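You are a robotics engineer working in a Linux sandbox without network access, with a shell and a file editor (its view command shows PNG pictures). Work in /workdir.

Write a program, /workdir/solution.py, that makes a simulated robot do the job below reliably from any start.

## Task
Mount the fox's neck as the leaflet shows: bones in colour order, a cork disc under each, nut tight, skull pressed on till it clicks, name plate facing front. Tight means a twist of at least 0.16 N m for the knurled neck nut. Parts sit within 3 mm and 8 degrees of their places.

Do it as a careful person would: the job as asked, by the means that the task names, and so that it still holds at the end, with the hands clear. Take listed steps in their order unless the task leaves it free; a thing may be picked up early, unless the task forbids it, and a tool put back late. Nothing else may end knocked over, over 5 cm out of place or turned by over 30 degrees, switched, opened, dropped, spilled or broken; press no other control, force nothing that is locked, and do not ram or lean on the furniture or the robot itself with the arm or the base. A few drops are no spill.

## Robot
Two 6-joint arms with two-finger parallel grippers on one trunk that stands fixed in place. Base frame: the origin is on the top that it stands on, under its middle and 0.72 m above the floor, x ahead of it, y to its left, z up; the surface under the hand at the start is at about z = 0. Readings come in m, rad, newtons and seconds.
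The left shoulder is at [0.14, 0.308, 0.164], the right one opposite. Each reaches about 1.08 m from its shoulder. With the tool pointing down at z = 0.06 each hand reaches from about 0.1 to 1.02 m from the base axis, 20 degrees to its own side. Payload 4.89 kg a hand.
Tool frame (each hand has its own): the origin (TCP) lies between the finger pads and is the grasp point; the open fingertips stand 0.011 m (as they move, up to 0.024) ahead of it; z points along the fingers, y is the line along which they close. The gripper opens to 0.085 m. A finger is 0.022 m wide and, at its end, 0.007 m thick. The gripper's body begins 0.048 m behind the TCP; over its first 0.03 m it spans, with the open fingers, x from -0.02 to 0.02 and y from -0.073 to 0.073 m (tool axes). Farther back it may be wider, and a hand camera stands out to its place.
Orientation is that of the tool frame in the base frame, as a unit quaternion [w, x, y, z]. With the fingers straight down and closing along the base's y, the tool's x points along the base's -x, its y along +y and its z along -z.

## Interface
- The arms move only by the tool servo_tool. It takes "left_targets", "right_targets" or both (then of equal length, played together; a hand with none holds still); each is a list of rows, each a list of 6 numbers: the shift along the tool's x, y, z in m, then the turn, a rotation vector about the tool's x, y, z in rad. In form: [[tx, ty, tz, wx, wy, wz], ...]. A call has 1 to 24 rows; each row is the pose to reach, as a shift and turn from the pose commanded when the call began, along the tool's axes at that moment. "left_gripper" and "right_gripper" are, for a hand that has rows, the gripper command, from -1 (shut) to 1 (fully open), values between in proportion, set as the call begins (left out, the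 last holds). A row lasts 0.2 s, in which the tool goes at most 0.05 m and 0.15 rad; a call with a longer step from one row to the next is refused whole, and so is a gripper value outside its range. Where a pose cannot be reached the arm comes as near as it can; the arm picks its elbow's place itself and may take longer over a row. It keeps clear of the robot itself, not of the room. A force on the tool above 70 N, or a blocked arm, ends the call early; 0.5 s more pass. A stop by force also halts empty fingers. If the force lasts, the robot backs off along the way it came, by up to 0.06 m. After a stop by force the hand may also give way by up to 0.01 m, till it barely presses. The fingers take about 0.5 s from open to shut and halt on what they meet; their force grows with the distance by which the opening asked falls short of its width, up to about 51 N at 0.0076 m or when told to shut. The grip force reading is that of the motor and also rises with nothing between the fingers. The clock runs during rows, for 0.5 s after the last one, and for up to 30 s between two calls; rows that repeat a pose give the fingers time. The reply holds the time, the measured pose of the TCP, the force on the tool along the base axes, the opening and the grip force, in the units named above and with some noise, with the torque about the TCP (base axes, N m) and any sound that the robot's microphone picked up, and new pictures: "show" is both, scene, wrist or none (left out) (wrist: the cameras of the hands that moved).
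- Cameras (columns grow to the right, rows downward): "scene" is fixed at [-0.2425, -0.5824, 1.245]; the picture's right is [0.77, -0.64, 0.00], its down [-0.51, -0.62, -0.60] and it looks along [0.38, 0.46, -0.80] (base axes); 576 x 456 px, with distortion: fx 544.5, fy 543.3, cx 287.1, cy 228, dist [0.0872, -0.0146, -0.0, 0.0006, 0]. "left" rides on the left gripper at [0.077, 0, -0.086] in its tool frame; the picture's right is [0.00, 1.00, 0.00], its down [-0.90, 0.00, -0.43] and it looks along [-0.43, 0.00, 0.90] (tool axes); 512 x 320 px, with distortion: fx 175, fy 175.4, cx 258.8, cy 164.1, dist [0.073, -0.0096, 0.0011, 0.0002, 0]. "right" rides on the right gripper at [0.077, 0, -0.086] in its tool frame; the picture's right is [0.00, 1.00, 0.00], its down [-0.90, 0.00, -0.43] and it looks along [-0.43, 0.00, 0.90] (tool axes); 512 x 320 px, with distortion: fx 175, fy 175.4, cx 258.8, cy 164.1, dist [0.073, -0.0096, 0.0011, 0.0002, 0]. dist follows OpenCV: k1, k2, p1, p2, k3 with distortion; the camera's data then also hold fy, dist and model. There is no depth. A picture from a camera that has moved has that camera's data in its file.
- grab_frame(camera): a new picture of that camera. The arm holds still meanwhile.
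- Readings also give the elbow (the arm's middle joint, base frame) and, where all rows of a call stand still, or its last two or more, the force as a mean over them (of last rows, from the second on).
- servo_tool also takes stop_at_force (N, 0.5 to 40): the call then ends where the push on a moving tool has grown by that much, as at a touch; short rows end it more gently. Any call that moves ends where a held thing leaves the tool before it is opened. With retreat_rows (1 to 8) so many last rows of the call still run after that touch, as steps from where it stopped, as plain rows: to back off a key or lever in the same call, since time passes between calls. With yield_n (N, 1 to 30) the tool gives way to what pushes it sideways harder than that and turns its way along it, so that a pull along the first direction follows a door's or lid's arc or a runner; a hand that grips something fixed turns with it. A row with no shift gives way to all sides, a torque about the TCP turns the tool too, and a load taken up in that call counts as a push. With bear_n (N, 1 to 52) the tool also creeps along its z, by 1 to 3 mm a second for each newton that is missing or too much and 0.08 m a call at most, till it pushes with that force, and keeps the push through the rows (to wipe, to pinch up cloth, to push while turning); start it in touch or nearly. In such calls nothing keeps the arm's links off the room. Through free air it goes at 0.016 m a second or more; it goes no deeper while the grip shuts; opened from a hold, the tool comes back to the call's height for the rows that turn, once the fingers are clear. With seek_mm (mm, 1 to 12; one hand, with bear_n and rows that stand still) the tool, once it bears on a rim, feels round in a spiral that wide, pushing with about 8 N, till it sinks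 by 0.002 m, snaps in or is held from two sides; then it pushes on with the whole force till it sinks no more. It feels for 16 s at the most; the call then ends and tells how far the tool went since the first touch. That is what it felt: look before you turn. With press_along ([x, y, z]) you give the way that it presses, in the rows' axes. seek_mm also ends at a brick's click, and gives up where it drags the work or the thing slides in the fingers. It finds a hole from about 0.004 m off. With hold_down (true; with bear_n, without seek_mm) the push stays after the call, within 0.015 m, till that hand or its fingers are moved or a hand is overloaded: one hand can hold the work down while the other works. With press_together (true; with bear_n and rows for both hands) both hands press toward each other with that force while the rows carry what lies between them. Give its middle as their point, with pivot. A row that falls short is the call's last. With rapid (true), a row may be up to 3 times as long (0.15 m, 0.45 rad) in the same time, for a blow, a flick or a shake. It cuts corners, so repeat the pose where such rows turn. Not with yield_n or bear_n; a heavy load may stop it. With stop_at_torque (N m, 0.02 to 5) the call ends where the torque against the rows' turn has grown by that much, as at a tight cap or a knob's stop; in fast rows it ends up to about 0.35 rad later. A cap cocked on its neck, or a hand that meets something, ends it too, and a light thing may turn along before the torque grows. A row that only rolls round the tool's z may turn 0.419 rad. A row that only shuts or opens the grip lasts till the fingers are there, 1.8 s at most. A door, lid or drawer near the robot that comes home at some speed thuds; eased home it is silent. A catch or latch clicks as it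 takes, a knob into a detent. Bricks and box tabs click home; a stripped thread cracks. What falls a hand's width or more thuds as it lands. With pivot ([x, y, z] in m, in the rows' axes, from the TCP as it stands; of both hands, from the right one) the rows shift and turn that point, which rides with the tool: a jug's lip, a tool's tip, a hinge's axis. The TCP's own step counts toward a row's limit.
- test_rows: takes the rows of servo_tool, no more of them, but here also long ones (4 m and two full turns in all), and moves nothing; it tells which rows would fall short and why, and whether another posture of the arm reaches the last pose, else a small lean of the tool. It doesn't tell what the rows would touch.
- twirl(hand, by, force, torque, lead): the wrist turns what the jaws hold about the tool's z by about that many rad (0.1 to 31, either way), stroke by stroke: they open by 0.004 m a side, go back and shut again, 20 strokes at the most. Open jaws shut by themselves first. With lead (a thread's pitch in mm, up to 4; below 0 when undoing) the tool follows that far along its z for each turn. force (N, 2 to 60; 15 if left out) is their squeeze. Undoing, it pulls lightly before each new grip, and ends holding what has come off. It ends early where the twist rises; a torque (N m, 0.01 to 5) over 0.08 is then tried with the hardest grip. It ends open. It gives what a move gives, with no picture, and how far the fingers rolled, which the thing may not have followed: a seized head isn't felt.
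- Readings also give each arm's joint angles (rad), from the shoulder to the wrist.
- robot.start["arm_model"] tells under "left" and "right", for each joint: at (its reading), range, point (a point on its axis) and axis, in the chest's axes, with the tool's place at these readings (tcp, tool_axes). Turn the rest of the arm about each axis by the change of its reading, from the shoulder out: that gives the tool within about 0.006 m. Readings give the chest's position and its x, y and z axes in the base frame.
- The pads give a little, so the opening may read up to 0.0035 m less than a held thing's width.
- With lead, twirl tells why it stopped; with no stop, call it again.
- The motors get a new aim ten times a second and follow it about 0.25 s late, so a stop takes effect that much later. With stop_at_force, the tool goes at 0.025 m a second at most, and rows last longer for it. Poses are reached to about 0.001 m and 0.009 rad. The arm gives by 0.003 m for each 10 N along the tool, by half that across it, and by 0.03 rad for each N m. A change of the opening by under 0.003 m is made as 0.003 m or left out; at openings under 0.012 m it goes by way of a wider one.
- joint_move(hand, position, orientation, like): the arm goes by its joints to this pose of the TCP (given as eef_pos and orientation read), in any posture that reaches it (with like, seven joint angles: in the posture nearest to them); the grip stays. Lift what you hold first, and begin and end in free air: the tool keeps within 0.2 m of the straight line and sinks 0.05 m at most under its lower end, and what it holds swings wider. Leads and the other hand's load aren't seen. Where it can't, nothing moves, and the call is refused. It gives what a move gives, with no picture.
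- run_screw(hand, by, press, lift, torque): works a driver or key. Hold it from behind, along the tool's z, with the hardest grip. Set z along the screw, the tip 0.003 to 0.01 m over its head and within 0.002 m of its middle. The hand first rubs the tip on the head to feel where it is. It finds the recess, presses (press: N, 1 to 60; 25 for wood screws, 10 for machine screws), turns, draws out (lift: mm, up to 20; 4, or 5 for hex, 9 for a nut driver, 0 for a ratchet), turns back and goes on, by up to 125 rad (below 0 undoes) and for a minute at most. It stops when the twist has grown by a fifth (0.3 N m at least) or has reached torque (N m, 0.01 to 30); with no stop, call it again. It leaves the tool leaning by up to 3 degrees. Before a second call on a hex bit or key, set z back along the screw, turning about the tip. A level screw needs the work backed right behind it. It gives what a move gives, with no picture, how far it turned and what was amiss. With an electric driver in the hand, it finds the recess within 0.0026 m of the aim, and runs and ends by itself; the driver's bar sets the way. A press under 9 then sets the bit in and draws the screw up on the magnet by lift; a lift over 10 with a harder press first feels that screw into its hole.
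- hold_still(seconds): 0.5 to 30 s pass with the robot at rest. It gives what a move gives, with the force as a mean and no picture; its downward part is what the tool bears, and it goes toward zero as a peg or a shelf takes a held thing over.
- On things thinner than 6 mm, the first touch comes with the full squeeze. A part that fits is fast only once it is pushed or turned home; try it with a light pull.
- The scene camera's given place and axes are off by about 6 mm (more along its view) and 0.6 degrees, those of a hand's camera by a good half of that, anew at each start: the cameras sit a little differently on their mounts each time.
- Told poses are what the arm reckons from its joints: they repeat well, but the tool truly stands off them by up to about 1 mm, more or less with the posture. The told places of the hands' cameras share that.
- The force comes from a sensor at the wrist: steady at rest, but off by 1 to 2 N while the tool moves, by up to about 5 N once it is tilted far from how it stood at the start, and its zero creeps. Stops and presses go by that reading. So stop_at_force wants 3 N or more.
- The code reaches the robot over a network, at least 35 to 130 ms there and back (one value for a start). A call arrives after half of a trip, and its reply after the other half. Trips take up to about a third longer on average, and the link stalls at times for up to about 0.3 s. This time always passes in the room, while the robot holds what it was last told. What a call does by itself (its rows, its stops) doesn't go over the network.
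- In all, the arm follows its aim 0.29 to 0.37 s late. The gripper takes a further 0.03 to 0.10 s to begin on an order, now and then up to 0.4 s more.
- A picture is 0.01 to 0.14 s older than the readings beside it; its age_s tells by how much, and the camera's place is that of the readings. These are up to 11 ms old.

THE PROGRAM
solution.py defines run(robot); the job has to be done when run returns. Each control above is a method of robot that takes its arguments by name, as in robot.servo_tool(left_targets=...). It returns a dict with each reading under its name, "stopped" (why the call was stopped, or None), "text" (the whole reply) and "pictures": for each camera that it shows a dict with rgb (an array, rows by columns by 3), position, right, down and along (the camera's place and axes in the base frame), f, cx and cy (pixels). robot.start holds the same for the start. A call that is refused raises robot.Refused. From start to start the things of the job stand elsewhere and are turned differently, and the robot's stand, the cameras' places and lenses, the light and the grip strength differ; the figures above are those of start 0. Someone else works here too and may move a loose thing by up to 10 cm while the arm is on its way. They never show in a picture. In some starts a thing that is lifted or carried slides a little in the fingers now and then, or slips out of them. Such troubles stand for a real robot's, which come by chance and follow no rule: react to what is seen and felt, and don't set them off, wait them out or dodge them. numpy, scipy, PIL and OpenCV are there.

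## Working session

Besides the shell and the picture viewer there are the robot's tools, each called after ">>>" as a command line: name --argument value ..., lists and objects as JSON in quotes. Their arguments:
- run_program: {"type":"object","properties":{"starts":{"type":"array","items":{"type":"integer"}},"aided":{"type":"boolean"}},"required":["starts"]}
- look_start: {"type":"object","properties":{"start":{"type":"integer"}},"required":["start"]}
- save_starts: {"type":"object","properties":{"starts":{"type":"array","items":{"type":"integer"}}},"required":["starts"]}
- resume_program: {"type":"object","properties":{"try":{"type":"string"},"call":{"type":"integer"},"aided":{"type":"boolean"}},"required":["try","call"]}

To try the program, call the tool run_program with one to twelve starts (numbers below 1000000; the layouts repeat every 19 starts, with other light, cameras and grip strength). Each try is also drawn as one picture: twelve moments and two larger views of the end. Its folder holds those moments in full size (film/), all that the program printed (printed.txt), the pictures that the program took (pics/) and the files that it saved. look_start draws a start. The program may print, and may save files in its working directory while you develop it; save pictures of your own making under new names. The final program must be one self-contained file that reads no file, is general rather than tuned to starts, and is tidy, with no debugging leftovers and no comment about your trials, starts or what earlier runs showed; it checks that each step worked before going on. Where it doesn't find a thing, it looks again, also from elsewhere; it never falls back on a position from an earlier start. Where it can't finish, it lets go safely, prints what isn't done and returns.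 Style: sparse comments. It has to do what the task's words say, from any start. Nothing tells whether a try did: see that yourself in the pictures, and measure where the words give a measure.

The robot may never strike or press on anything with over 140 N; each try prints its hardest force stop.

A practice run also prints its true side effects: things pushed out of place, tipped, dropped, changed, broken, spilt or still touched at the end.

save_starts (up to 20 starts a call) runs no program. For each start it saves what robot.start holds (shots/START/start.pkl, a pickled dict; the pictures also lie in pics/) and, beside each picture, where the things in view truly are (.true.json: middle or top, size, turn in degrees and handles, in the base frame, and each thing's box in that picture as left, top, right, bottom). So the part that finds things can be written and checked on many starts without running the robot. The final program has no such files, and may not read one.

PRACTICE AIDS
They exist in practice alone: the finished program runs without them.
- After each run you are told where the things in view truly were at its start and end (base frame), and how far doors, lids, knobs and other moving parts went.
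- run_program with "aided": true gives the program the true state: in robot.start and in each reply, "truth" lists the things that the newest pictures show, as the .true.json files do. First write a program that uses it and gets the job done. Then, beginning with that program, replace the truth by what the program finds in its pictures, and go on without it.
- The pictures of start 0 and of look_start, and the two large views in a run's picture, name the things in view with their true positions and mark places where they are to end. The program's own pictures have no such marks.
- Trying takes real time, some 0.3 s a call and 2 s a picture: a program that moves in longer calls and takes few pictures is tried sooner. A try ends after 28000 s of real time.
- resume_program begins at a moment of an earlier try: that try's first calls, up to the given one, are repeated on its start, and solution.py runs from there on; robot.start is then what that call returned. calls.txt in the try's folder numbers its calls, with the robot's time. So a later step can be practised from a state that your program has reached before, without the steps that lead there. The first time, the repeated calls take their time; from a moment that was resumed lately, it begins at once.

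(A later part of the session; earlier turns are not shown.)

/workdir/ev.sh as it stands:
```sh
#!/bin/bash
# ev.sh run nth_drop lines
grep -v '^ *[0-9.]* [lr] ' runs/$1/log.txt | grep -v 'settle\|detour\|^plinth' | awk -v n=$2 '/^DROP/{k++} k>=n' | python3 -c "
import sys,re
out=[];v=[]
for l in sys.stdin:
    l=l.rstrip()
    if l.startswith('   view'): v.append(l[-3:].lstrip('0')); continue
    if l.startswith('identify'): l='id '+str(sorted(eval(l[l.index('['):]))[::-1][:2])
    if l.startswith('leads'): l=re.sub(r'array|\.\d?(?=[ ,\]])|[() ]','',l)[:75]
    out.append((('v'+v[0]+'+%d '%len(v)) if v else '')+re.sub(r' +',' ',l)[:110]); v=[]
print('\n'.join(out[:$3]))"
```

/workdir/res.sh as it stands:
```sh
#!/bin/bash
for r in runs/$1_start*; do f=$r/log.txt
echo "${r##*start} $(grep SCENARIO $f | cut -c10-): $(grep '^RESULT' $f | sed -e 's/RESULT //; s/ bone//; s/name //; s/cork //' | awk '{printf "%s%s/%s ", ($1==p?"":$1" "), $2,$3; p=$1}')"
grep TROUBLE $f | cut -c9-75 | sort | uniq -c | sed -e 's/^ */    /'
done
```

```bash
cd /workdir && ./res.sh 034; for s in 120 121; do echo == $s; ./ev.sh 034_start$s 0 90; done | head -190
```

```text
120 1: dragged 4/teal 4/coll 4/nut 0/name 20/cork skull 0/529 
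    1 late
    1 the skull did not sit in the fingers as it should 
121 0: skull 1/80 0/333 
    3 recover the left arm did not get where it should
    1 the left arm did not get where it should 
    3 the left arm finds no free way 
    1 the skull did not sit in the fingers as it should 
== 120
v1+4 board [330. -2. 9.] plinth [(0.9, array([285.2, 108.2]))]
stand skull [0.86, 0.35, 0.26, 0.25, 0.25, 0.23, 0.23, 0.23, 0.23, 0.22]
found skull [426.3 138.6 12. ] yaw 89 lean 0 sure 0.86
stand name plate [1.06, 0.48, 0.42, 0.4, 0.29, 0.27, 0.24, 0.22, 0.21, 0.21]
found name plate [194.4 109.1 14. ] yaw 92 lean 0 sure 1.06
stand cork disc [0.95, 0.93, 0.93, 0.93, 0.92, 0.92, 0.92, 0.91, 0.6, 0.44]
found cork disc [337.9 334.2 18. ] yaw 0 lean 0 sure 0.95
found cork disc [277.5 334.8 18. ] yaw 0 lean 0 sure 0.93
found cork disc [217.8 335.3 18. ] yaw 0 lean 0 sure 0.93
found cork disc [278.4 394.5 18. ] yaw 0 lean 0 sure 0.93
found cork disc [216.8 275.1 18. ] yaw 0 lean 0 sure 0.92
found cork disc [338.1 274. 18. ] yaw 0 lean 0 sure 0.92
found cork disc [217.9 395.4 18. ] yaw 0 lean 0 sure 0.92
found cork disc [276.9 274.3 18. ] yaw 0 lean 0 sure 0.91
found collar [412. 83. 9.] yaw 0 lean 0 sure 0.87
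found purple bone [ 360.8 -382.4 9. ] yaw -89 lean 0 sure 0.75
found blue bone [ 305.7 -277.8 9. ] yaw -94 lean 0 sure 0.82
found teal bone [ 438.4 -293.4 9. ] yaw -87 lean 0 sure 0.80
found green bone [ 216.7 -289.5 9. ] yaw -92 lean 0 sure 0.81
found yellow bone [ 362. -293.4 9. ] yaw -91 lean 0 sure 0.81
found orange bone [ 208. -382.7 9. ] yaw -92 lean 0 sure 0.88
found red bone [ 210. -192.2 9. ] yaw -93 lean 0 sure 0.86
found pink bone [ 284.8 -381.8 9. ] yaw -91 lean 0 sure 0.90
found nut [437.3 -2.4 9. ] yaw 0 lean 0 sure 0.73
v5+3 calibrated right [ 0.2 -0.8 1.9 1. 0. -2.9] [300.4 79.7 33. ] 0.80
v8+3 calibrated left [-0.3 0.5 2.3 -6.5 7.8 -6.5] [300. 79.4 33. ] 0.78
SCENARIO 1
drag teal bone right [ 438.4 -293.4 26. ] [28.3 28.3 0. ] 0
v11+5 id [(0.87, 0), (0.33, 90)]
found teal bone [ 442.1 -290.7 9. ] yaw -88 lean 0 sure 0.87
RESULT dragged 4 teal
drag collar right [412. 83. 27.] [40. 0. 0.] 0
v16+5 id [(0.85, 0), (0.36, 180)]
found collar [415.8 84.2 9. ] yaw 0 lean 0 sure 0.85
RESULT dragged 4 coll
drag nut right [437.3 -2.4 22. ] [28.3 28.3 0. ] 0
v21+5 id [(0.77, 0), (0.64, 35)]
found nut [440.7 0.3 9. ] yaw 0 lean 0 sure 0.77
RESULT dragged 4 nut
v26+3 measured closely 0.52
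take name plate [192.6 110.7 14. ] [ 0. 0. 90.6] yaw -1.56 tilt 0.00
v29+1 in hand name plate [-0.8 0.1 -0.6] [-0. -0.9 0.2] 0.80
DROP name plate [221.3 123.9 107.8]
v30+5 id [(0.63, 60), (0.62, 60)]
found name plate [210.1 46.6 8.9] yaw 45 lean 60 sure 0.63
drag name plate left [201.1 55.4 25.9] [-20. -34.6 0. ] 0
v35+5 id [(0.7, 61), (0.7, 61)]
found name plate [210.1 46.7 9.1] yaw 44 lean 61 sure 0.70
RESULT dragged 0 name
v40+1 take cork disc [339.5 334.8 18. ] [0. 0. 0.] yaw 0.08 tilt 0.87
v41+1 in hand cork disc [ 0.3 -0.4 -0.8] [-0. 0.1 -0. ] 0.70
DROP cork disc [306.5 201.7 100.4]
v42+5 id [(0.77, 0), (0.29, 90)]
found cork disc [309.6 204.7 33. ] yaw 0 lean 0 sure 0.77
drag cork disc left [309.6 204.7 37. ] [ 0. 40. 0.] 0
v47+5 id [(0.83, 70), (0.81, 71)]
found cork disc [312.4 214.2 17.9] yaw -44 lean 70 sure 0.83
RESULT dragged 20 cork
v52+3 measured closely 0.86
take skull [430.4 140.8 11.5] [ 0. -0.7 90.4] yaw -1.56 tilt 0.01
v55+1 in hand skull [ 0.5 -0.2 0.6] [ 0.1 -0.1 -0.6] 0.69
DROP skull [408.6 95. 195.4]
v56+5 id [(0.6, 42), (0.59, 42)]
found skull [391.9 83.9 16.6] yaw 52 lean 42 sure 0.60
lay ready skull left of 27 width 24.9
v61+1 doubt cork disc [312. 215. 17.9] 0.00
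take skull [391.8 83.1 16.6] [-39.4 -19.3 49.7] yaw 0.91 tilt -0.00
TROUBLE the skull did not sit in the fingers as it should
v62+5 id [(0.54, 42), (0.53, 44)]
found skull [391.7 83.6 17.8] yaw 52 lean 43 sure 0.42
drag skull left [382.6 103.9 57.9] [-20. -34.6 0. ] 0
v67+5 id [(0.45, 48), (0.44, 49)]
v72+4 leads[0.35,[328,-457,9],0.33,[197,333,9],0.33,[401,119,57],0.32,[416,147,0]
v76+5 id [(0.34, 173), (0.34, 150)]
v81+5 id [(0.32, 150), (0.31, 96)]
v86+5 id [(0.28, 32), (0.27, 18)]
v91+4 leads[0.41,[384,101,57],0.38,[385,98,9],0.35,[214,421,48],0.31,[431,154,48]
v95+5 id [(0.45, 48), (0.34, 32)]
v100+2 TROUBLE late
RESULT skull 0 529
== 121
v1+4 board [326. 2. 9.] plinth [(0.89, array([286.9, 110.1])), (0.18, array([ 407.4, -324.9])), (0.17, array([ 409.
stand skull [0.96, 0.43, 0.37, 0.33, 0.33, 0.29, 0.27, 0.27, 0.24, 0.24]
found skull [405.4 130.6 12. ] yaw 81 lean 0 sure 0.96
stand name plate [0.92, 0.43, 0.27, 0.25, 0.24, 0.24, 0.22, 0.22, 0.22, 0.2]
found name plate [190.9 110.6 14. ] yaw 92 lean 0 sure 0.92
stand cork disc [0.95, 0.95, 0.94, 0.94, 0.93, 0.92, 0.92, 0.92, 0.62, 0.57]
found cork disc [338.5 275.6 18. ] yaw 0 lean 0 sure 0.95
found cork disc [338.4 335.3 18. ] yaw 0 lean 0 sure 0.95
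found cork disc [278.2 275.5 18. ] yaw 0 lean 0 sure 0.94
found cork disc [217.8 275.2 18. ] yaw 0 lean 0 sure 0.94
found cork disc [278.1 335.4 18. ] yaw 0 lean 0 sure 0.93
found cork disc [217.8 335.7 18. ] yaw 0 lean 0 sure 0.92
found cork disc [217.9 395.8 18. ] yaw 0 lean 0 sure 0.92
found cork disc [277.8 396. 18. ] yaw 0 lean 0 sure 0.92
found collar [391.2 329.2 9. ] yaw 0 lean 0 sure 0.92
found purple bone [ 365.3 -377.7 9. ] yaw -90 lean 0 sure 0.82
found blue bone [ 290. -291.5 9. ] yaw -91 lean 0 sure 0.84
found teal bone [ 440.8 -291.7 9. ] yaw -89 lean 0 sure 0.79
found green bone [ 212.7 -289.9 9. ] yaw -90 lean 0 sure 0.89
found yellow bone [ 365.4 -289.8 9. ] yaw -88 lean 0 sure 0.86
found orange bone [ 213.2 -380.1 9. ] yaw -91 lean 0 sure 0.92
found red bone [ 214.2 -191.5 9. ] yaw -93 lean 0 sure 0.87
found pink bone [ 289.2 -377.3 9. ] yaw -91 lean 0 sure 0.94
found nut [437.7 0.5 9. ] yaw 0 lean 0 sure 0.80
v5+3 calibrated right [-2.8 1.8 4.2 -6.2 4.4 4.7] [299.9 79.8 33. ] 0.80
v8+3 calibrated left [-2.3 -2.6 2.7 -3.7 -2.6 -0.9] [299.7 79.6 33.1] 0.77
SCENARIO 0
v11+3 measured closely 0.88
take skull [407.3 129.8 12.2] [-0.5 0.4 80.5] yaw -1.74 tilt -0.01
v14+1 in hand skull [0.2 0. 1.1] [-0.2 -0.3 0.3] 0.76
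DROP skull [392.7 119.8 244.4]
v15+5 id [(0.65, 3), (0.65, 3)]
found skull [406.2 94. 10. ] yaw 107 lean 4 sure 0.65
v20+2 measured closely 0.87
take skull [406.2 93.8 10.2] [ -3.7 4. 107.2] yaw -1.27 tilt -0.08
v22+1 in hand skull [-0.2 -0.3 0.6] [-0.4 -0.3 0.2] 0.73
RESULT skull 1 80
DROP skull [343.6 119.2 259.8]
v23+5 id [(0.63, 149), (0.54, 150)]
found skull [454.1 111. 55.8] yaw 150 lean 149 sure 0.63
drag skull left [457.2 124.4 46.5] [ -0. -40. 0.] 0
v28+5 id [(0.55, 150), (0.53, 152)]
found skull [457.6 98.9 53.1] yaw 136 lean 150 sure 0.55
drag skull left [461.5 114.6 44.7] [-20. -34.6 0. ] 0
v33+5 id [(0.68, 150), (0.63, 149)]
found skull [484.5 102. 53.1] yaw 119 lean 150 sure 0.68
lay ready skull left of 40 width 23.7
v38+1 take skull [486.4 102.3 53.1] [ -83.6 -142.8 41.2] yaw 2.11 tilt 0.80
put down skull [ 399.1 -125.1 14.1] yaw -110 lean 58
SHORT 59.73504015747089 0.003578682601601835 [1.2 0.8 1.4 1.5 2.8 1.9]
TROUBLE the left arm did not get where it should
SHORT 60.025142867013784 0.0 [1.2 0.8 1.4 1.5 2.8 1.9]
TROUBLE recover the left arm did not get where it should
SHORT 675.792460745161 2.0405058976626775 [1.2 0.8 1.5 1.7 2.8 1.7]
TROUBLE the left arm finds no free way
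SHORT 51.75322065116531 0.0 [1.2 0.8 1.5 1.7 2.8 1.7]
TROUBLE recover the left arm did not get where it should
SHORT 664.782490744153 1.9978558096927905 [1.2 0.7 1.5 1.8 2.7 1.6]
TROUBLE the left arm finds no free way
SHORT 52.309724815646454 0.0 [1.2 0.7 1.5 1.8 2.7 1.6]
TROUBLE recover the left arm did not get where it should
SHORT 247.10293401738477 0.6039611990117951 [-0.2 -0.3 2.5 1.8 1.7 -0.6]
TROUBLE the left arm finds no free way
v39+5 id [(0.81, 3), (0.81, 3)]
found skull [ 433.8 -107.3 8.9] yaw -148 lean 4 sure 0.81
lay ready skull right of 22 width 18.9
v44+2 measured closely 0.83
take skull [ 434.2 -107.5 8.5] [ 4.4 0.9 -147.7] yaw -2.58 tilt -0.01
TROUBLE the skull did not sit in the fingers as it should
RESULT skull 0 333
```

```bash
cd /workdir && cat src/g_scene.py src/h_grasp.py src/i_cell.py
```

```text
# What is where.

SURE = 0.55
TRUNK = [(np.eye(4), [block(0.09, 0.05, 0, 0.14, (-0.02, 0))]),
         (pose((0, 0, 0.11), rot((0, -0.23, 0))), [block(0.035, 0.035, 0, 1.0)])]
SEARCHED = BOARD_HALF + 0.1
UNSEEN_THINGS = [block(0.2, 0.6, 0, 0.24, (0.56, 0)), block(0.3, 0.09, 0, 0.24, (0.45, 0))]
# The leaflet leans back from the board's far edge.
LEAFLET = pose((BOARD_HALF[0] + 0.01, 0, -BOARD_TOP), rot((0, 0.62, 0))), block(0.05, 0.6, 0, 0.335, (0.05, 0))
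STEPS = [COLLAR, PLATE] + [part for neck_bone in BONES for part in (DISC, neck_bone)] + [NUT, SKULL]


class Thing:
    """A part at a pose. sure is how well it was seen; at 0 it has to be examined from all sides.

    examined counts the times that this has shown it at its present place.
    """

    def __init__(self, part, T, sure=1.0):
        self.part, self.T, self.sure, self.examined = part, T, sure, 0

    @property
    def middle(self):
        return put(self.T, self.part.core.mean(0))

    @property
    def upright(self):
        return lean_of(self.T) < (0.3 if self.part is SKULL else 0.05)


class Scene:
    def __init__(self):
        self.board = self.plinth = None
        self.loose, self.stands, self.mounted, self.misses, self.balks = [], [], [], [], []

    def seat(self, part):
        """Where the next part belongs, in the plinth's frame."""
        if part is PLATE:
            return flat(*SLOT_FLOOR, np.pi / 2)
        if part is SKULL:
            return flat(*ROD_FOOT[:2], ROD_LENGTH - SOCKET_DEPTH, np.pi / 2)
        return flat(*ROD_FOOT[:2], sum(t.part.height for t in self.mounted if t.part is not PLATE), -np.pi / 2)

    def mount(self, part):
        self.mounted.append(Thing(part, self.seat(part)))

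    def from_rod(self, T):
        return norm((T[:3, 3] - put(self.plinth, ROD_FOOT))[:2])

    def note_slip(self, part, T):
        """Notes where to look first for a part that slipped; it may have fallen into its place."""
        seat = self.plinth @ self.seat(part)
        if norm((T - seat)[:2, 3]) > 0.015:
            self.loose.append(Thing(part, moved(T, UP * (self.floor(T[:3, 3]) - put(T, part.points)[:, 2].min())), 0))
        elif part is SKULL:
            self.loose.append(Thing(part, seat @ pose(R=rot((0, 0.15, 0))), 0))
        else:
            self.mount(part)

    def shapes(self, without=()):
        """The things that stand on the board and the plinth, other than the stands."""
        shapes = [(t.T, t.part.solids) for t in self.loose if t not in without]
        shapes += [(self.plinth @ t.T, t.part.solids) for t in self.mounted]
        return shapes + [(self.plinth, [block(0.0035, 0.0035, 0, ROD_LENGTH, ROD_FOOT[:2])])]

    def fixtures(self):
        return TRUNK + [(self.board @ LEAFLET[0], [LEAFLET[1]])]

    def obstacles(self, without=()):
        if self.plinth is None:
            return Boxes(TRUNK + [(np.eye(4), UNSEEN_THINGS)])
        # The plinth and the board are taken a little low, so that the fingers may work on their tops.
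        bases = [(moved(self.plinth, -UP * 0.003), PLINTH.solids)]
        if any(t and not self.floor(t.middle) for t in without):
            bases.append((self.board, [block(*BOARD_HALF, -BOARD_TOP, -0.002)]))
        overlooked = [(t.T, t.part.solids) for t in self.misses if self.missing(t.part)]
        return Boxes(self.fixtures() + bases + [(t.T, STANDS[t.part][1]) for t in self.stands]
                     + self.shapes(without) + overlooked)

    def way_out(self, thing):
        """The level shift that gets a thing clear of its neighbours soonest, and keeps it within easy reach."""
        boxes, points = self.obstacles([thing]), np.insert(put(thing.T, thing.part.points), 3, 0, 1)

        def merit(way):
            room = [min(boxes.distance(carried(pose(share * way), points)), 0.015) for share in (0.1, 0.2, 0.35, 0.6, 1)]
            outside = np.abs(put(inv(self.board), thing.middle + way)[:2]) - BOARD_HALF + 0.02
            return np.mean(room) - 0.1 * max(outside.max(), 0)

        return max(ring(0.04, 0), key=merit)

    def stand_under(self, part, T):
        reach = 0.04 if part is SKULL else 0.008
        return next((t for t in self.stands if t.part is part and lean_of(T) < 0.2
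                     and norm((t.T - T)[:2, 3]) < reach and abs(t.T[2, 3] - T[2, 3]) < 0.003), None)

    def floor(self, points):
        return np.select([covers(self.plinth, PLINTH_HALF, points), covers(self.board, BOARD_HALF, points)],
                         [BOARD_TOP + PLINTH_HEIGHT, BOARD_TOP])

    def of_kind(self, part):
        return [t for t in self.loose if t.part is part]

    def missing(self, part):
        return STEPS.count(part) - sum(t.part is part for t in self.loose + self.mounted)

    def taken(self, part, T):
        """Whether another thing is known to be where a part was sighted."""
        return (Boxes(self.shapes()[:-1] + self.fixtures()).reach(Thing(part, T).middle) < 0.001
                or any(norm((t.T - T)[:2, 3]) < 0.018 for t in self.of_kind(part)))

    def doubt(self, part, T):
        """What speaks against a sighting: the times that the part was sought there in vain."""
        return 0.12 * sum(t.part is part and norm(t.middle - Thing(part, T).middle) < 0.015 for t in self.misses)

    def balked(self, thing):
        """How often a hand has failed to get a thing away from where it lies."""
        return sum(norm(spot - thing.middle) < 0.012 for spot in self.balks)

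    def add(self, part, T, sure):
        if self.missing(part) and not self.taken(part, T):
            note('found', part.name, T[:3, 3] * 1e3, 'yaw %.0f lean %.0f sure %.2f' % (np.degrees(yaw_of(T)), np.degrees(lean_of(T)), sure))  #dbg
            self.loose.append(Thing(part, T, sure))
            return True
        return False

    def find_stands(self, views):
        """Finds the things that wait on stands, and so the stands."""
        for part in (SKULL, PLATE, DISC):
            if any(t.part is part for t in self.stands + self.loose + self.mounted):
                continue
            places = grid(self.board, BOARD_HALF, BOARD_TOP + STANDS[part][0])
            found = locate(views, PLATE_TOP if part is PLATE else part, places, 30 if part is DISC else 16)
            if part is PLATE:
                found = best_first((score + max(match(view, HOLDER, T) for view in views) - 0.15,
                                    T @ flat(0, 0, 0, np.pi * (T[:3, 0] @ self.plinth[:3, 1] < 0))) for score, T in found)
            note('stand', part.name, [round(float(f[0]), 2) for f in found[:10]])  #dbg
            for score, T in found:
                if score > SURE and self.add(part, T, score):
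                    self.stands.append(Thing(part, T))

    def sightings(self, views, part, rests, region, half):
        """Poses in a region at which a part is seen to rest on something, with their scores, best first."""
        found, count = [], 3 if max(half) < 0.1 else 6 if part.period else 24
        for z in (BOARD_TOP + PLINTH_HEIGHT, BOARD_TOP, 0):
            places = grid(region, half, z)
            allowed = np.abs(self.floor(places) - z) < MM
            for rest in rests if allowed.any() else []:
                found += [(score, T @ rest) for score, T in locate(views, part.lying(rest), places, count, allowed)]
        if part in STANDS:
            places = grid(region, half, BOARD_TOP + STANDS[part][0])
            found += [(score + 0.05, T) for score, T in locate(views, PLATE_TOP if part is PLATE else part, places, count)
                      if self.stand_under(part, T)]
        if part in BONES:
            places = grid(self.plinth @ pose(ROD_FOOT), (0.03, 0.03), self.plinth[2, 3] + SQUARE_LENGTH)
            found += [(score, T) for score, T in locate(views, part, places, 1) if self.from_rod(T) < 0.005]
        return best_first((score - self.doubt(part, T), T) for score, T in found if not self.taken(part, T))

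    def recheck(self, views, reach=np.inf):
        """Measures the loose things near the cameras anew, and notes those that have changed."""
        for thing in [t for t in self.loose if not (t.part is PLATE and t.upright)]:
            fits = [slide([v], thing.part, thing.T, (5, 3, 2, 1.5)) for v in views
                    if norm((v.T - thing.T)[:2, 3]) < reach and in_sight(v, thing.part, thing.T) > 0.85]
            if not fits:
                continue
            T, score = max(fits, key=lambda f: f[1])
            if score < 0.5: note('doubt', thing.part.name, thing.T[:3, 3] * 1e3, '%.2f' % score)  #dbg
            if score < 0.2 and not thing.examined:
                self.loose.remove(thing)
            elif score > max((0.65 if thing.upright else 0.45) * thing.sure, 0.2):
                thing.T = T
            elif thing.examined < 2:
                thing.sure = 0

    def find_missing(self, views, trusted=False):
        """Adds the missing parts that the views clearly show."""
        for part in dict.fromkeys(STEPS):
            if self.missing(part) and part is not PLATE:
                for score, T in self.sightings(views, part, part.rests[:1], self.board, SEARCHED):
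                    if score > SURE + 0.05:
                        self.add(part, T, score * trusted)

    def leads(self, views, part):
        """What may be a missing part, lying any way up; the likeliest first."""
        stands = Boxes([(t.T, STANDS[t.part][1]) for t in self.stands] + [(self.plinth, [SLOT_FRAME])])
        found = self.sightings(views, part, part.rests[:2], self.board, SEARCHED)
        found = distinct([(score - 0.15 * (stands.reach(Thing(part, T).middle) < 0.004), T)
                          for score, T in found if score > 0.25 and covers(self.board, SEARCHED, T[:3, 3])], 0.03)
        note('leads', [(round(float(s), 2), T[:3, 3] * 1e3) for s, T in found[:5]])  #dbg
        return [Thing(part, T, 0) for _, T in found]

    def likely_poses(self, views, thing):
        """Poses near a thing's last place that fit the views, with their scores."""
        part = thing.part
        guesses = [T for _, T in self.sightings(views, part, part.rests, flat(*thing.middle), (0.05, 0.05))[:8]]
        guesses += [thing.T] * bool(thing.middle[2] > 0.08)
        # Glare or other things spoil some of the views.
        clear = sorted(views, key=lambda view: -max([0] + [match(view, part, T) for T in guesses]))[:3]
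        shapes = [PLATE_TOP if part is PLATE and self.stand_under(part, T) else part for T in guesses]
        fits = [slide(clear, shape, T, (5, 3, 2, 1.5))[::-1] for shape, T in zip(shapes, guesses)]
        if not any(score > 0.75 for score, _ in fits):
            starts = [U for T in guesses for U in twins(T)] if part is PLATE else guesses
            askew = [refine(clear, part, T, [0.006] * 3 + [0.3] * 3, (9, 7, 5, 4, 3, 2, 1.5)) for T in guesses]
            askew += [refine(clear, part, T, [0.0003] * 3 + [0.01] * 3, (2, 1.5)) for T in tumble(clear, part, starts)]
            fits += [(score - 0.06, T) for T, score in askew
                     if put(T, part.points)[:, 2].min() > self.floor(put(T, part.points)).min() - 0.003]
        if part is PLATE:
            fits = [(score, plate_way_round(views, T, thing.T)) for score, T in fits]
            fits = [(score + 0.3 * label_seen(views, T) + (0.15 if self.stand_under(part, T) else -0.04), T)
                    for score, T in fits]
        note('identify', part.name, [(round(float(s), 2), int(np.degrees(lean_of(T)))) for s, T in fits])  #dbg
        return best_first((score - self.doubt(part, T), T) for score, T in fits)

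    def identify(self, views, thing):
        """Finds out how a thing lies, or notes that it is not there."""
        self.loose = [t for t in self.loose if t is not thing]
        for score, T in self.likely_poses(views, thing):
            if score > 0.42 and self.add(thing.part, T, score):
                found = self.loose[-1]
                found.examined = 1 + thing.examined * (norm(found.middle - thing.middle) < 0.005)
                return
        self.misses.append(thing)
        self.find_missing(views)

    def sight_last(self, views):
        """The part that was mounted last, as the views show it near its place, or None."""
        part, seat = self.mounted[-1].part, self.plinth @ self.mounted[-1].T
        if part is PLATE: note('label at seat %.2f' % label_seen(views, seat))  #dbg
        if part is PLATE and label_seen(views, seat) > 0.2:
            return Thing(part, seat)
        if part is DISC:
            under = next(t.part for t in self.mounted[-2::-1] if t.part is not PLATE)
            colour = colour_at(views, put(seat, drum((0.0075, DISC.height), (0.0105, DISC.height))))
            note('cork %.2f %.2f' % (DISC.colour_fit(colour), under.colour_fit(colour)))  #dbg
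            if DISC.colour_fit(colour) > max(under.colour_fit(colour), 0.15):
                return Thing(part, seat)
        spread = [0.001, 0.001, 0.004 if part is NUT else 0.001, 0, 0, 0.1 * bool(part.period)]
        T, score = refine(views, PLATE_TOP if part is PLATE else part, seat, spread, (6, 4, 3, 2, 1.5))
        note('sight', part.name, len(views), (T - seat)[:3, 3] * 1e3, np.degrees(rotvec((inv(seat) @ T)[:3, :3])), '%.2f' % score)  #dbg
        if score < 0.25:
            return None
        return Thing(part, plate_way_round(views, T, seat) if part is PLATE else T, score)


# Ways to hold a thing and to lay it down.

TILT = 0.87  # The lean at which the hand and its camera pass beside the rod.
HOVER = 0.06
ALL_ROUND = np.radians(sorted(range(-150, 181, 30), key=abs))


class Grasp:
    """The tool's pose in a part's frame, and how wide the part is between the pads."""

    def __init__(self, part, T, width):
        self.T, self.width = T, width
        self.opening = min(width + (0.026 if part is SKULL or width < 0.01 else 0.01), OPEN)


def mounting_grasp(part, turn, tilt, lowest=-np.inf):
    """With no turn, the wrist is toward the part's -x."""
    R = hand_axes(np.pi + turn, tilt)
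    finger_end = np.array([-0.011 if tilt else 0, 0, fingertip(part.width)])
    return Grasp(part, pose(np.r_[part.grip[:2], max(part.low, lowest)] - R @ finger_end, R), part.width)


def pinch(points, R, inset):
    """The tool's pose and the width for taking a convex shape at its widest, with the pads reaching past it by inset."""
    across, lean = points @ R[:, 1], np.sign(R[2, 0].round(3))
    pinched = (points[across > across.max() - MM].mean(0) + points[across < across.min() + MM].mean(0)) / 2
    return pose(pinched, R) @ pose((lean * (0.011 - inset), 0, inset - fingertip(np.ptp(across)))), np.ptp(across)


def loose_grasps(thing, floor):
    """Grasps that close along a level line, for a thing that lies any way up."""
    part = thing.part
    axes = [axis for axis in thing.T[:3, part.axes].T if abs(axis[2]) < (0.8 if part.period else 0.95)]
    yaws = [np.arctan2(y, x) + turn for x, y, _ in axes[:3 if part is PLATE else 1] for turn in (0, np.pi)]
    tilts = (0, 0.45, -0.3, 0.8, -0.7, 1.05, 0.05, -0.05)
    for inset, tilt, yaw in itertools.product((0.007, 0.003), tilts, yaws or ALL_ROUND):
        T, width = pinch(put(thing.T, SNOUT if part is SKULL else part.core), hand_axes(yaw, tilt), inset)
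        lift = max(floor - put(T, oblong(0.011, 0, fingertip(width)))[:, 2].min(), 0)
        over_cheeks = part is SKULL and T[:3, 2] @ thing.T[:3, 0] > 0.35
        if lift < 0.0025 and not over_cheeks:
            yield Grasp(part, inv(thing.T) @ moved(T, UP * lift), width)
    if part in BONES + [PLATE] and thing.upright:
        # A bone's body stands out above all wings, and the plate's top above the plinth.
        x, z, width = (0, 0.025, part.width) if part is PLATE else (-0.003, 0.0128, 0.021)
        for yaw in (0, np.pi):
            yield Grasp(part, pose((x, 0, z + fingertip(width)), hand_axes(yaw, 0)), width)


def ways_down(part, in_hand, opening):
    """Poses over the ground from which a held part may be let go, with their faults; the most upright first."""
    leans = itertools.product(np.radians(range(-60, 61, 15)), np.radians(range(-60, 61, 30)))
    balls, ways = carried(inv(in_hand), hand_balls(opening)), []
    upright = [np.eye(3)] * bool(in_hand[2, 2] < -np.cos(TILT + 0.05))
    for R in upright + [hand_axes(0, tilt) @ rot((roll, 0, 0)) @ in_hand[:3, :3] for tilt, roll in leans]:
        hand = carried(part.resting(R), balls)
        drop = max(0, (hand[:, 3] + 0.008 * (hand[:, 3] > 0.01) - hand[:, 2]).max())
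        if drop < (0.035 if part is COLLAR else 0.015):
            ways.append((lean_of(R) + 10 * drop, moved(part.resting(R), UP * drop)))
    return sorted(ways, key=lambda way: way[0])


# Looking about with both arms.

# Camera places (x, y, z, tilt) from which an arm looks the table over; y is toward its own side.
LOOKOUTS = [(0.39, 0.25, 0.39, 0.3), (0.39, 0.08, 0.44, 0.3), (0.24, 0.12, 0.42, 0.15), (0.47, 0.36, 0.42, 0.5)]


class Cell:
    def __init__(self, robot):
        self.robot, self.reply = robot, robot.start
        self.scene, self.clicked, self.doubted_at = Scene(), False, None
        self.arms = self.left, self.right = Arm(self, 'left'), Arm(self, 'right')

    def nearer_first(self, point):
        return self.arms if point[1] > 0 else self.arms[::-1]

    def rod_yaw(self, arm):
        """The hand's yaw for work at the rod, in the plinth's frame."""
        return 1.0 if arm is self.left else np.pi / 2

    def park(self, arm):
        x, y, yaw = (0.27, 0.49, 0.0) if arm is self.left else (0.35, -0.36, 1.2)
        goal = pose((x, y, 0.3), hand_axes(yaw, TILT))
        if gap(arm.pose, goal)[0] > 0.02:
            arm.travel(goal)

    def make_way(self, arm):
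        self.park(self.left if arm is self.right else self.right)

    def survey(self, arm, lookouts):
        views = []
        for x, y, z, tilt in lookouts:
            if arm.try_travel(camera_at((x, y if arm is self.left else -y, z), 0, tilt), OPEN):
                views.append(arm.look())
        return views

    def look_round(self, spot, count):
        """Close pictures of a spot from several sides."""
        views = []
        for arm in self.nearer_first(spot):
            self.make_way(arm)
            room, hand = arm.measurer(), hand_balls(OPEN)
            for yaw in np.linspace(-2.1, 2.1, count):
                places = (pose(spot, hand_axes(yaw, tilt)) @ pose(-UP * distance)
                          for distance in (0.08, 0.13, 0.19, 0.26) for tilt in (-0.3, 0, TILT, 0.4))
                if any(room(arm.linkage.inverse(place), hand) > 0.01 and arm.try_travel(place, OPEN) for place in places):
                    views.append(arm.look())
            if len(views) > count / 2:
                break
        return views

    def prepare(self):
        """Finds the board, the plinth and the parts, and calibrates both cameras."""
        for arm in self.arms:
            if self.scene.plinth is None:
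                arm.move(moved(arm.aim, UP * max(0.33 - arm.aim[2, 3], 0)), opening=OPEN)
            else:
                self.park(arm)
        views = {self.left: [], self.right: []}
        for lookouts in (LOOKOUTS[1::-1], LOOKOUTS[2:]):
            views[self.right] += self.survey(self.right, lookouts)
            views[self.left] += self.survey(self.left, lookouts)
            if self.find_furniture(views):
                break
            self.park(self.left)
        else:
            raise Trouble('the board and the plinth were not found')
        every = [arm.corrected(view) for arm in self.arms for view in views[arm]]
        untouched = not self.scene.stands
        self.scene.recheck(every)
        self.scene.find_stands(every)
        self.scene.find_missing(every, untouched)
        for arm in (self.right, self.left):
            self.make_way(arm)
            self.sight_rod(arm, views[arm])

    def find_furniture(self, views):
        every = views[self.left] + views[self.right]
        board = find_board(every)
        if board is None or not all(views.values()):
            return False
        self.scene.board = board
        for arm in self.arms:
            arm.board_colour = board_colour(views[arm], board)
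            arm.mount = rough_mount(views[arm])
            for view in views[arm]:
                arm.corrected(view)
        found = locate(every, PLINTH, grid(board, BOARD_HALF, BOARD_TOP + PLINTH_HEIGHT), 3)
        note('board', board[:3, 3] * 1e3, 'plinth', [(round(float(s), 2), T[:2, 3] * 1e3) for s, T in found])  #dbg
        if not found or found[0][0] < 0.35:
            return False
        self.scene.plinth = slot_in_front(every, found[0][1])
        return True

    def sight_rod(self, arm, far_views):
        """Measures the rod from close by, in the posture in which the arm works at it."""
        rod = self.scene.plinth @ flat(*ROD_FOOT, self.rod_yaw(arm))
        views = []
        for place in [(0.085, 0.035, 0.277), (0.085, -0.07, 0.277), (0.06, -0.01, 0.31)]:
            arm.travel(rod @ camera_at(place, 0, TILT), OPEN)
            views.append(arm.look())
        mount, plinth, share = calibrate(far_views, views, arm.mount, self.scene.plinth, self.scene.seat(DISC)[2, 3])
        note('calibrated', arm.side, mount * 1e3, put(plinth, ROD_FOOT) * 1e3, '%.2f' % share)  #dbg
        if share < 0.45:
            raise Trouble('the rod could not be measured')
        arm.mount, arm.plinth, self.scene.plinth = mount, plinth, plinth

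    def examine(self, thing):
        self.scene.identify(self.look_round(thing.middle, 5), thing)

    def hunt(self, part):
        """Looks the table over for a missing part, and takes a close look at what might be it."""
        for lookouts in (LOOKOUTS[:2], LOOKOUTS[2:]):
            views = []
            for arm in self.arms:
                self.make_way(arm)
                views += self.survey(arm, lookouts)
            self.scene.recheck(views)
            self.scene.find_stands(views)
            self.scene.find_missing(views)
            for lead in [] if self.scene.of_kind(part) else self.scene.leads(views, part)[:3]:
                self.examine(lead)
                if self.scene.of_kind(part):
                    break
            if self.scene.of_kind(part):
                return
        raise Trouble(f'the {part.name} was not found')

    def whereabouts(self, part):
        """A loose part of this kind that has been seen well: first one on the plinth, then those on stands."""
        for _ in range(6):
            if not self.scene.of_kind(part):
                self.hunt(part)
            thing = max(self.scene.of_kind(part), key=lambda t: (
                self.scene.floor(t.middle), bool(self.scene.stand_under(part, t.T)), t.T[0, 3] + 0.3 * t.T[1, 3]))
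            if thing.sure:
                return thing
            self.examine(thing)
        raise Trouble(f'the {part.name} could not be made out')
```

```bash
cd /workdir && cat src/j_handler.py src/f_arm.py
```

```text
# Picking things up and putting them down.

CRAMPED = 10


class Handler(Cell):
    def arm_for(self, part):
        return self.right if part in BONES + [NUT] else self.left

    def mounting_grasps(self, thing):
        """The grasps from which a thing can go straight to its place, the handiest first."""
        part = thing.part
        if not thing.upright:
            return []
        on_stand = self.scene.stand_under(part, thing.T)
        from_above = part in (PLATE, NUT, SKULL) or part is DISC and not on_stand
        liked = 0.6 if self.arm_for(part) is self.left else 0.0
        turns = liked - np.pi - yaw_of(thing.T) + np.radians(sorted(range(-165, 181, 15), key=abs))
        return [mounting_grasp(part, turn, 0 if from_above else TILT, -np.inf if on_stand else 0)
                for turn in ([0] if part.period else turns)]

    def rated(self, arm, thing, grasps, least=0.0025, without=None):
        """The grasps that leave the hand some room on its way down, each with that room (up to 7 mm)."""
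        room, wide = arm.measurer([thing, without]), hand_balls(OPEN)
        for grasp in grasps:
            narrow, spare = hand_balls(grasp.opening), 0.007
            for rise, balls, need in [(0, narrow, 0), (0.015, narrow, 0), (0.035, narrow, 0), (HOVER, wide, 0.01)]:
                if spare > least:
                    spare = min(spare, room(arm.linkage.inverse(moved(thing.T @ grasp.T, UP * rise)), balls) - need)
            if spare > least:
                yield spare, grasp

    def best_reached(self, thing, choices):
        """Of choices (cost, arm, grasp), the arm and grasp of the cheapest that has a way there."""
        for _, arm, grasp in sorted(choices, key=lambda choice: choice[0])[:6]:
            if arm.route(moved(thing.T @ grasp.T, UP * HOVER), OPEN):
                return arm, grasp
        return None

    def pick(self, part):
        """Gets a part into the hand that mounts it."""
        arm = self.arm_for(part)
        for _ in range(10):
            thing = self.whereabouts(part)
            self.make_way(arm)
            choice = self.best_reached(thing, [(-round(spare / 0.0015), arm, grasp) for spare, grasp
                                               in self.rated(arm, thing, self.mounting_grasps(thing))])
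            if not choice or self.scene.balked(thing) > 1:
                self.lay_ready(thing)
            elif self.take(thing, *choice):
                return
        raise Trouble(f'the {part.name} could not be picked up')

    def lay_ready(self, thing, neighbours=7):
        """Moves a thing to a free place and stands it up, or else drags it clear or takes away what is in the way."""
        for arm in self.arms:
            self.park(arm)
        grasps, choices = list(loose_grasps(thing, self.scene.floor(thing.middle))), []
        for arm in self.nearer_first(thing.middle):
            for spare, grasp in self.rated(arm, thing, grasps, -0.0015):
                for fault, _ in ways_down(thing.part, inv(grasp.T), grasp.opening)[:1]:
                    choices.append((round(fault - 60 * spare + CRAMPED * (spare < 0.002), 1), arm, grasp))
        cramped = not self.best_reached(thing, [choice for choice in choices if choice[0] < CRAMPED / 2])
        if cramped != self.scene.balked(thing) % 2 and self.drag(thing):
            return
        choice = self.best_reached(thing, choices)
        if choice:
            note('lay ready', thing.part.name, choice[0].side, 'of', len(choices), 'width %.1f' % (choice[1].width * 1e3))  #dbg
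            if self.take(thing, *choice):
                self.put_down(choice[0])
            return
        for other in sorted(self.scene.loose, key=lambda t: norm(t.middle - thing.middle))[1:1 + neighbours]:
            if any(any(self.rated(arm, thing, grasps, -0.0015, other)) for arm in self.arms):
                self.lay_ready(other, 0) if other.sure else self.examine(other)
                return
        thing.sure = 0
        if not self.drag(thing):
            raise Trouble(f'the {thing.part.name} lies where no hand gets at it')

    def drag(self, thing):
        """Draws a thing toward the open with the shut fingertips on its top; returns whether a hand got there."""
        if self.scene.stand_under(thing.part, thing.T) or self.scene.from_rod(thing.T) < 0.01:
            return False
        way, body = self.scene.way_out(thing), put(thing.T, thing.part.solids[0])
        top = np.r_[body.mean(0)[:2], body[:, 2].max()]
        depth = top[2] - body[:, 2].mean() + 0.002
        for tilt, ahead, arm in itertools.product((0, 0.45, TILT), (0, 0.15), self.nearer_first(top)):
            room, tip = arm.measurer([thing]), np.array([-0.011 * bool(tilt), 0, fingertip(0)])
            for yaw in np.arctan2(way[1], way[0]) + np.pi / 2 + ALL_ROUND:
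                tool = pose(top + ahead * way, hand_axes(yaw, tilt)) @ pose(-tip)
                path = [arm.linkage.inverse(moved(tool, shift)) for shift in (UP * 0.015, 0 * way, way / 2, way)]
                if all(room(q, hand_balls(0)) > 0.002 for q in path) and arm.try_travel(moved(tool, UP * HOVER), 0):
                    note('drag', thing.part.name, arm.side, top * 1e3, way * 1e3, tilt)  #dbg
                    self.scene.balks.append(thing.middle)
                    if arm.feel(-UP * (HOVER - 0.008), 4) or arm.feel(-UP * (0.008 + depth), 4, 0.0015):
                        arm.wipe(way, 5)
                    thing.T, thing.sure = moved(thing.T, way / 2), 0
                    arm.move(moved(arm.aim, UP * HOVER), step=0.02)
                    return True
        return False

    def take(self, thing, arm, grasp):
        """Looks at a thing from above and picks it up; returns False if it is not as was thought."""
        part, expected = thing.part, thing.T
        arm.travel(moved(thing.T @ grasp.T, UP * HOVER), OPEN)
        views = [arm.look()]
        self.scene.recheck(views, 0.15)
        self.scene.find_missing(views)
        if thing in self.scene.loose and part in (SKULL, PLATE) and thing.upright:
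            self.measure_closely(arm, thing, views)
        shift, turn = gap(thing.T, expected)
        if (thing not in self.scene.loose or not thing.sure or shift > 0.012 or turn > 0.4
                or not any(self.rated(arm, thing, [grasp], -0.002))):
            return False
        tool = thing.T @ grasp.T
        note('take', part.name, thing.T[:3, 3] * 1e3, np.degrees(rotvec(thing.T[:3, :3])), 'yaw %.2f tilt %.2f' % (wrap(np.arctan2(-tool[0, 1], tool[1, 1])), np.arcsin(tool[2, 0])))  #dbg
        arm.grasp, thing.sure = grasp, 0
        self.scene.balks.append(thing.middle)
        arm.move(moved(tool, UP * 0.05), moved(tool, UP * 0.035), opening=grasp.opening)
        arm.feel(-UP * 0.027, 4)
        arm.feel(UP * (tool[2, 3] - arm.aim[2, 3]), 4, 0.002)
        if arm.pose[2, 3] > tool[2, 3] + 0.003:
            arm.withdraw()
            raise Trouble(f'the fingers met something on the way to the {part.name}')
        arm.grip(grasp.width - 0.007)
        if not arm.has_part() or abs(arm.reading('gripper_width') - grasp.width + MM) > 0.004:
            self.scene.misses.append(thing)
            arm.release()
            raise Trouble(f'the {part.name} did not sit in the fingers as it should')
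        self.scene.loose.remove(thing)
        self.scene.balks.clear()
        arm.part, arm.in_hand = part, inv(arm.pose) @ thing.T
        across = put(arm.in_hand, part.core)[:, 1]
        arm.in_hand[1, 3] -= (across.min() + across.max()) / 2
        if not part.period:
            arm.in_hand = arm.in_hand @ flat(0, 0, 0, np.arctan2(grasp.T[0, 1], -grasp.T[1, 1]))
        arm.move(moved(arm.aim, UP * 0.015), moved(arm.aim, UP * HOVER), step=0.01)
        return True

    def measure_closely(self, arm, thing, views):
        """Measures the skull or the standing plate from both sides."""
        hover = arm.aim
        for side in (1, -1):
            if any(arm.try_travel(moved(hover, hover[:3, 1] * side * way + UP * 0.01)) for way in (0.05, 0.03)):
                views.append(arm.look())
        arm.travel(hover)
        if thing.part is SKULL:
            thing.T, score = refine(views, SKULL, thing.T, [0.003, 0.003, 0.002, 0.1, 0.1, 0.1], (6, 4, 3, 2, 1.5))
        else:
            shape = HOLDER if self.scene.stand_under(PLATE, thing.T) else PLATE
            T, score = refine(views, shape, thing.T, [0.003, 0.003, 0, 0, 0, 0.03], (4, 3, 2, 1.5))
            thing.T = plate_way_round(views, T, T)
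        note('measured closely %.2f' % score)  #dbg
        if score < 0.3:
            thing.sure = 0

    def free_places(self, arm):
        """Poses in which the held part can be let go, such that it is then easy to take hold of."""
        part, user = arm.part, self.arm_for(arm.part)
        room, boxes, hand = arm.measurer(), self.scene.obstacles(), hand_balls(arm.grasp.opening)
        spots = [spot for spot in grid(self.scene.board, BOARD_HALF - 0.04, BOARD_TOP, 0.03).reshape(-1, 3)
                 if boxes.reach(spot) > 0.02]
        spots.sort(key=lambda spot: 0.1 * norm(spot - arm.part_pose[:3, 3]) - min(boxes.reach(spot), 0.08))
        yaws = yaw_of(self.scene.plinth @ self.scene.seat(part)) + ALL_ROUND
        for _, way in ways_down(part, arm.in_hand, arm.grasp.opening):
            cradles = [t.T for t in self.scene.stands if t.part is part is SKULL and lean_of(way) < 0.01]
            for T in itertools.chain(cradles, (flat(*spot, yaw) @ way for spot in spots for yaw in yaws)):
                tool, stood = T @ inv(arm.in_hand), Thing(part, flat(*T[:3, 3], yaw_of(T)))
                if (all(room(arm.linkage.inverse(moved(tool, UP * rise)), hand) > 0.004 for rise in (0, HOVER))
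                        and (any(T is U for U in cradles) or boxes.distance(carried(T, part_balls(part))) > 0.012)
                        and (lean_of(T) > 0.6 or any(self.rated(user, stood, self.mounting_grasps(stood))))):
                    yield T

    def put_down(self, arm):
        for place in itertools.islice(self.free_places(arm), 10):
            note('put down', arm.part.name, place[:3, 3] * 1e3, 'yaw %.0f lean %.0f' % (np.degrees(yaw_of(place)), np.degrees(lean_of(place))))  #dbg
            if arm.try_travel(moved(place, UP * HOVER) @ inv(arm.in_hand)):
                return self.set_down(arm, HOVER)
        raise Trouble(f'there is no free place for the {arm.part.name}')

    def set_down(self, arm, height):
        """Lowers the held part by about a height until it touches, and lets go."""
        if not arm.feel(-UP * (height - 0.008), 4):
            arm.feel(-UP * 0.014, 3.5, 0.0015)
        self.scene.loose.append(Thing(arm.part, arm.part_pose, 0))
        arm.release()

    def recover(self):
        """Frees both hands after a mishap."""
        for arm in self.arms:
            if gap(arm.aim, arm.pose)[0] > 0.002:
                arm.move(arm.pose)
            if arm.part:
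                on_rod = self.scene.from_rod(arm.part_pose) < 0.02
                clear = self.scene.plinth[2, 3] + ROD_LENGTH + 0.02 if on_rod else 0.08
                arm.move(moved(arm.aim, UP * max(clear - arm.part_pose[2, 3], 0)), step=0.01)
                self.put_down(arm)
            elif arm.grasp and arm.measurer()(arm.joints, arm.balls()) < 0.006:
                arm.release()


# Moving one arm.

OPEN = 0.085
JOINT_STEP = np.radians(0.1)
CAMERA = np.array([0.076, 0.0, -0.086])


def camera_at(point, yaw, tilt):
    return pose(point, hand_axes(yaw, tilt)) @ pose(-CAMERA)


class Arm:
    def __init__(self, cell, side):
        self.cell, self.side = cell, side
        chest = pose(cell.reply['chest position'], np.array(cell.reply['chest axes']).T)
        self.linkage = Linkage(cell.reply['arm_model'][side], chest)
        self.aim, self.opening = self.pose, OPEN
        self.mount, self.board_colour = np.zeros(6), np.full(3, 0.4)
        self.part = self.grasp = self.in_hand = self.plinth = None

    def reading(self, name):
        return np.array(self.cell.reply[f'{self.side}_{name}'], float)

    @property
    def pose(self):
        q = self.reading('orientation')
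        return pose(self.reading('eef_pos'), Rotation.from_quat(np.roll(q, -1)).as_matrix())

    @property
    def joints(self):
        return self.reading('joint angles')[self.linkage.real]

    @property
    def force(self):
        return self.reading('contact_force')

    @property
    def twist(self):
        return self.reading('wrist_torque')[2]

    @property
    def part_pose(self):
        return self.pose @ self.in_hand

    def corrected(self, view):
        return view.correct(nudged(np.eye(4), self.mount), self.board_colour, self.cell.scene)

    def look(self):
        frame = self.cell.robot.grab_frame(camera=self.side)
        keep_view(self, frame)  #dbg
        return self.corrected(View(frame['pictures'][self.side], self.pose, float(self.reading('gripper_width'))))

    def send(self, poses, opening=None, **options):
        """One call of servo_tool. Returns why it was stopped, if it was."""
        steps = [inv(self.aim) @ T for T in poses]
        options[self.side + '_targets'] = [np.r_[T[:3, 3], rotvec(T[:3, :3])].tolist() for T in steps]
        if opening is not None:
            self.opening = float(np.clip(opening, 0, OPEN))
            options[self.side + '_gripper'] = 2 * self.opening / OPEN - 1
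        reply = self.cell.reply = self.cell.robot.servo_tool(**options)
        self.cell.clicked |= any(line.startswith('heard') and 'snap' in line for line in reply['text'].split('\n'))
        if "on the row's line" in reply['text']:
            way = poses[-1][:3, 3] - self.aim[:3, 3]
            self.aim = blend(self.aim, poses[-1], (self.pose - self.aim)[:3, 3] @ way / max(way @ way, 1e-9))
        else:
            self.aim = self.pose if reply['stopped'] or 'bear_n' in options else poses[-1]
        trace(self, poses, options)  #dbg
        if self.part and not self.has_part():
            part, self.part = self.part, None
            self.cell.scene.note_slip(part, self.part_pose)
            raise Trouble('it slipped out of the fingers')
        return reply['stopped']

    def has_part(self):
        return 'left the tool' not in self.cell.reply['text'] and self.reading('gripper_width') > self.opening + 0.0015

    def follow(self, poses, opening=None, step=0.04, **options):
        """Goes through poses by straight lines; returns why it was stopped, if it was."""
        rows = []
        for A, B in zip([self.aim] + poses, poses):
            distance, turn = gap(A, B)
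            count = int(max(distance / step, turn / 0.125)) + 1
            rows += [blend(A, B, (i + 1) / count) for i in range(count)]
        rows.append(rows[-1])
        while rows:
            far = [gap(self.aim, T)[1] > 1.8 for T in rows[:24]] + [True]
            count = max(far.index(True), 1)
            stopped = self.send(rows[:count], opening, **options)
            if stopped:
                return stopped
            rows, opening = rows[count:], None
        return None

    def try_move(self, poses, opening=None, step=0.04):
        """A move through free air; returns whether the arm got there."""
        if self.follow(poses, opening, step):
            raise Missed(f'the {self.side} arm met something')
        distance, turn = gap(self.pose, poses[-1])
        arrived = distance < 0.012 and turn < 0.06
        close = distance < 0.002 and turn < 0.012
        self.aim = blend(self.aim, self.pose, 0.35) if close else self.pose
        if arrived and not close:
            self.follow(poses[-1:])
        if not arrived: note('SHORT', distance * 1e3, turn, self.joints)  #dbg
        return arrived

    def move(self, *poses, opening=None, step=0.04):
        if not self.try_move(list(poses), opening, step):
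            raise Trouble(f'the {self.side} arm did not get where it should')

    def feel(self, shift, force, step=0.005):
        """A slow straight move that ends at a touch; returns whether it touched."""
        return bool(self.follow([moved(self.aim, shift)], step=max(step, norm(shift) / 22), stop_at_force=force))

    def seek(self, force, radius):
        """Bears down with the held part and feels round for the place where it sinks."""
        self.send([self.aim] * 3, bear_n=force, seek_mm=radius / MM)

    def wipe(self, shift, force):
        self.send([moved(self.aim, share * shift) for share in np.clip(np.linspace(-0.4, 1, 12), 0, 1)],
                  bear_n=force, press_along=(-self.aim[2, :3]).tolist())

    def grip(self, opening):
        self.send([self.aim] * 3, opening)

    def twirl(self, turns, torque):
        """Turns what lies between the fingers along its thread; returns whether it grew tight."""
        self.cell.reply = self.cell.robot.twirl(hand=self.side, by=2 * np.pi * turns, force=15, torque=torque,
                                                lead=np.sign(turns) * THREAD_PITCH / MM)
        self.aim = self.pose
        note('twirl', self.pose[:3, 3] * 1e3, self.cell.reply.get('fingers rolled'), self.cell.reply['stopped'])  #dbg
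        return bool(self.cell.reply['stopped'])

    def withdraw(self):
        """Backs the fingers away from what is between them."""
        self.move(self.aim @ pose((0, 0, -0.02)), self.aim @ pose((0, 0, -0.06)), step=0.02)

    def release(self):
        self.part = None
        self.grip(max(self.opening, self.grasp.opening))
        self.withdraw()

    def settle(self, part_pose):
        """Brings the held part to a pose more exactly, by whole steps of the joints' encoders."""
        choices = np.array(list(itertools.product((0, 1, -1, 2, -2), repeat=6)))
        weights = 1 / np.array([0.00015, 0.00015, 0.001, 0.005, 0.005, 0.008])
        for _ in range(3):
            now = self.part_pose
            error = np.r_[part_pose[:3, 3] - now[:3, 3], rotvec(part_pose[:3, :3] @ now[:3, :3].T)]
            note('settle', error * 1e3)  #dbg
            if norm(error[:2]) < 0.0003 and np.abs(error * weights)[2:].max() < 2:
                break
            J = self.linkage.jacobian(self.joints, now[:3, 3]) * JOINT_STEP
            steps = choices + np.round(np.linalg.solve(J, error))
            best = steps[np.argmin(norm((steps @ J.T - error) * weights) ** 2 + 0.3 * np.count_nonzero(steps, 1))]
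            q = self.joints
            change = inv(self.linkage.forward(q)) @ self.linkage.forward(q + best * JOINT_STEP)
            self.follow([self.aim @ change])

    def balls(self, opening=None):
        balls = hand_balls(self.opening if opening is None else opening)
        return np.r_[balls, carried(self.in_hand, part_balls(self.part))] if self.part else balls

    def measurer(self, without=()):
        """A function that tells how much room the arm has at some joint angles."""
        other = next(arm for arm in self.cell.arms if arm is not self)
        other_balls = np.concatenate(other.linkage.balls(other.joints, other.balls()))
        boxes = self.cell.scene.obstacles(without)
        return lambda q, balls: -1 if q is None else self.linkage.room(q, balls, boxes, other_balls)

    def route(self, goal, opening=None):
        """Poses that lead to a goal as directly as the things around allow, or None."""
        room, balls = self.measurer(), self.balls(max(self.opening, opening or 0))
        first, last = self.joints, self.linkage.inverse(goal)
        at_first, at_last = room(first, balls), room(last, balls)
        if at_last < 0.001:
            return None

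        def free(q, margin=0.007):
            away = norm(q - first)
            least = min(margin, max(min(at_first, at_last) - 0.002, 0), at_first - 0.002 + 0.03 * away)
            return room(q, balls) >= least and (away < 0.15 or self.linkage.keeps_posture(q))

        def upright(T, height, margin=0.007):
            """Joint angles at the top of a free upright line over a pose, or None."""
            line = [self.linkage.inverse(moved(T, UP * rise)) for rise in np.linspace(0, max(height - T[2, 3], 0), 6)]
            return line[-1] if all(q is not None and free(q, margin) for q in line[1:]) else None

        clear = self.aim[2, 3] + 0.03 * (at_first < 0)
        for margin, height in itertools.product((0.02, 0.007), (0, 0.15, 0.22, 0.3, 0.36, 0.44)):
            corners = upright(self.aim, max(height, clear), margin), upright(goal, height, margin)
            if all(q is not None for q in corners) and all(free(q, margin) for q in sweep(*corners[::-1])):
                return self.strides(corners) + [goal]
        top = upright(self.aim, clear)
        corners = detour(first if top is None else top, last, free)
        note('detour', corners and len(corners), goal[:3, 3] * 1e3)  #dbg
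        return corners and self.strides(corners) + [goal]

    def strides(self, corners):
        """Tool poses along straight sweeps of the joints, each about one row from the last."""
        route = []
        for a, b in zip(corners, corners[1:]):
            poses = [self.linkage.forward(q) for q in sweep(a, b)]
            ends = np.cumsum([0] + [max(d / 0.039, t / 0.12) for d, t in map(gap, poses, poses[1:])])
            shares = np.interp(np.linspace(0, ends[-1], int(ends[-1] * 1.05) + 2), ends, np.linspace(0, 1, len(ends)))
            route += [self.linkage.forward(a + share * (b - a)) for share in shares]
        return route

    def try_travel(self, goal, opening=None):
        route = self.route(goal, opening)
        return bool(route) and self.try_move(route, opening)

    def travel(self, goal, opening=None):
        if not self.try_travel(goal, opening):
            raise Trouble(f'the {self.side} arm finds no free way')
```

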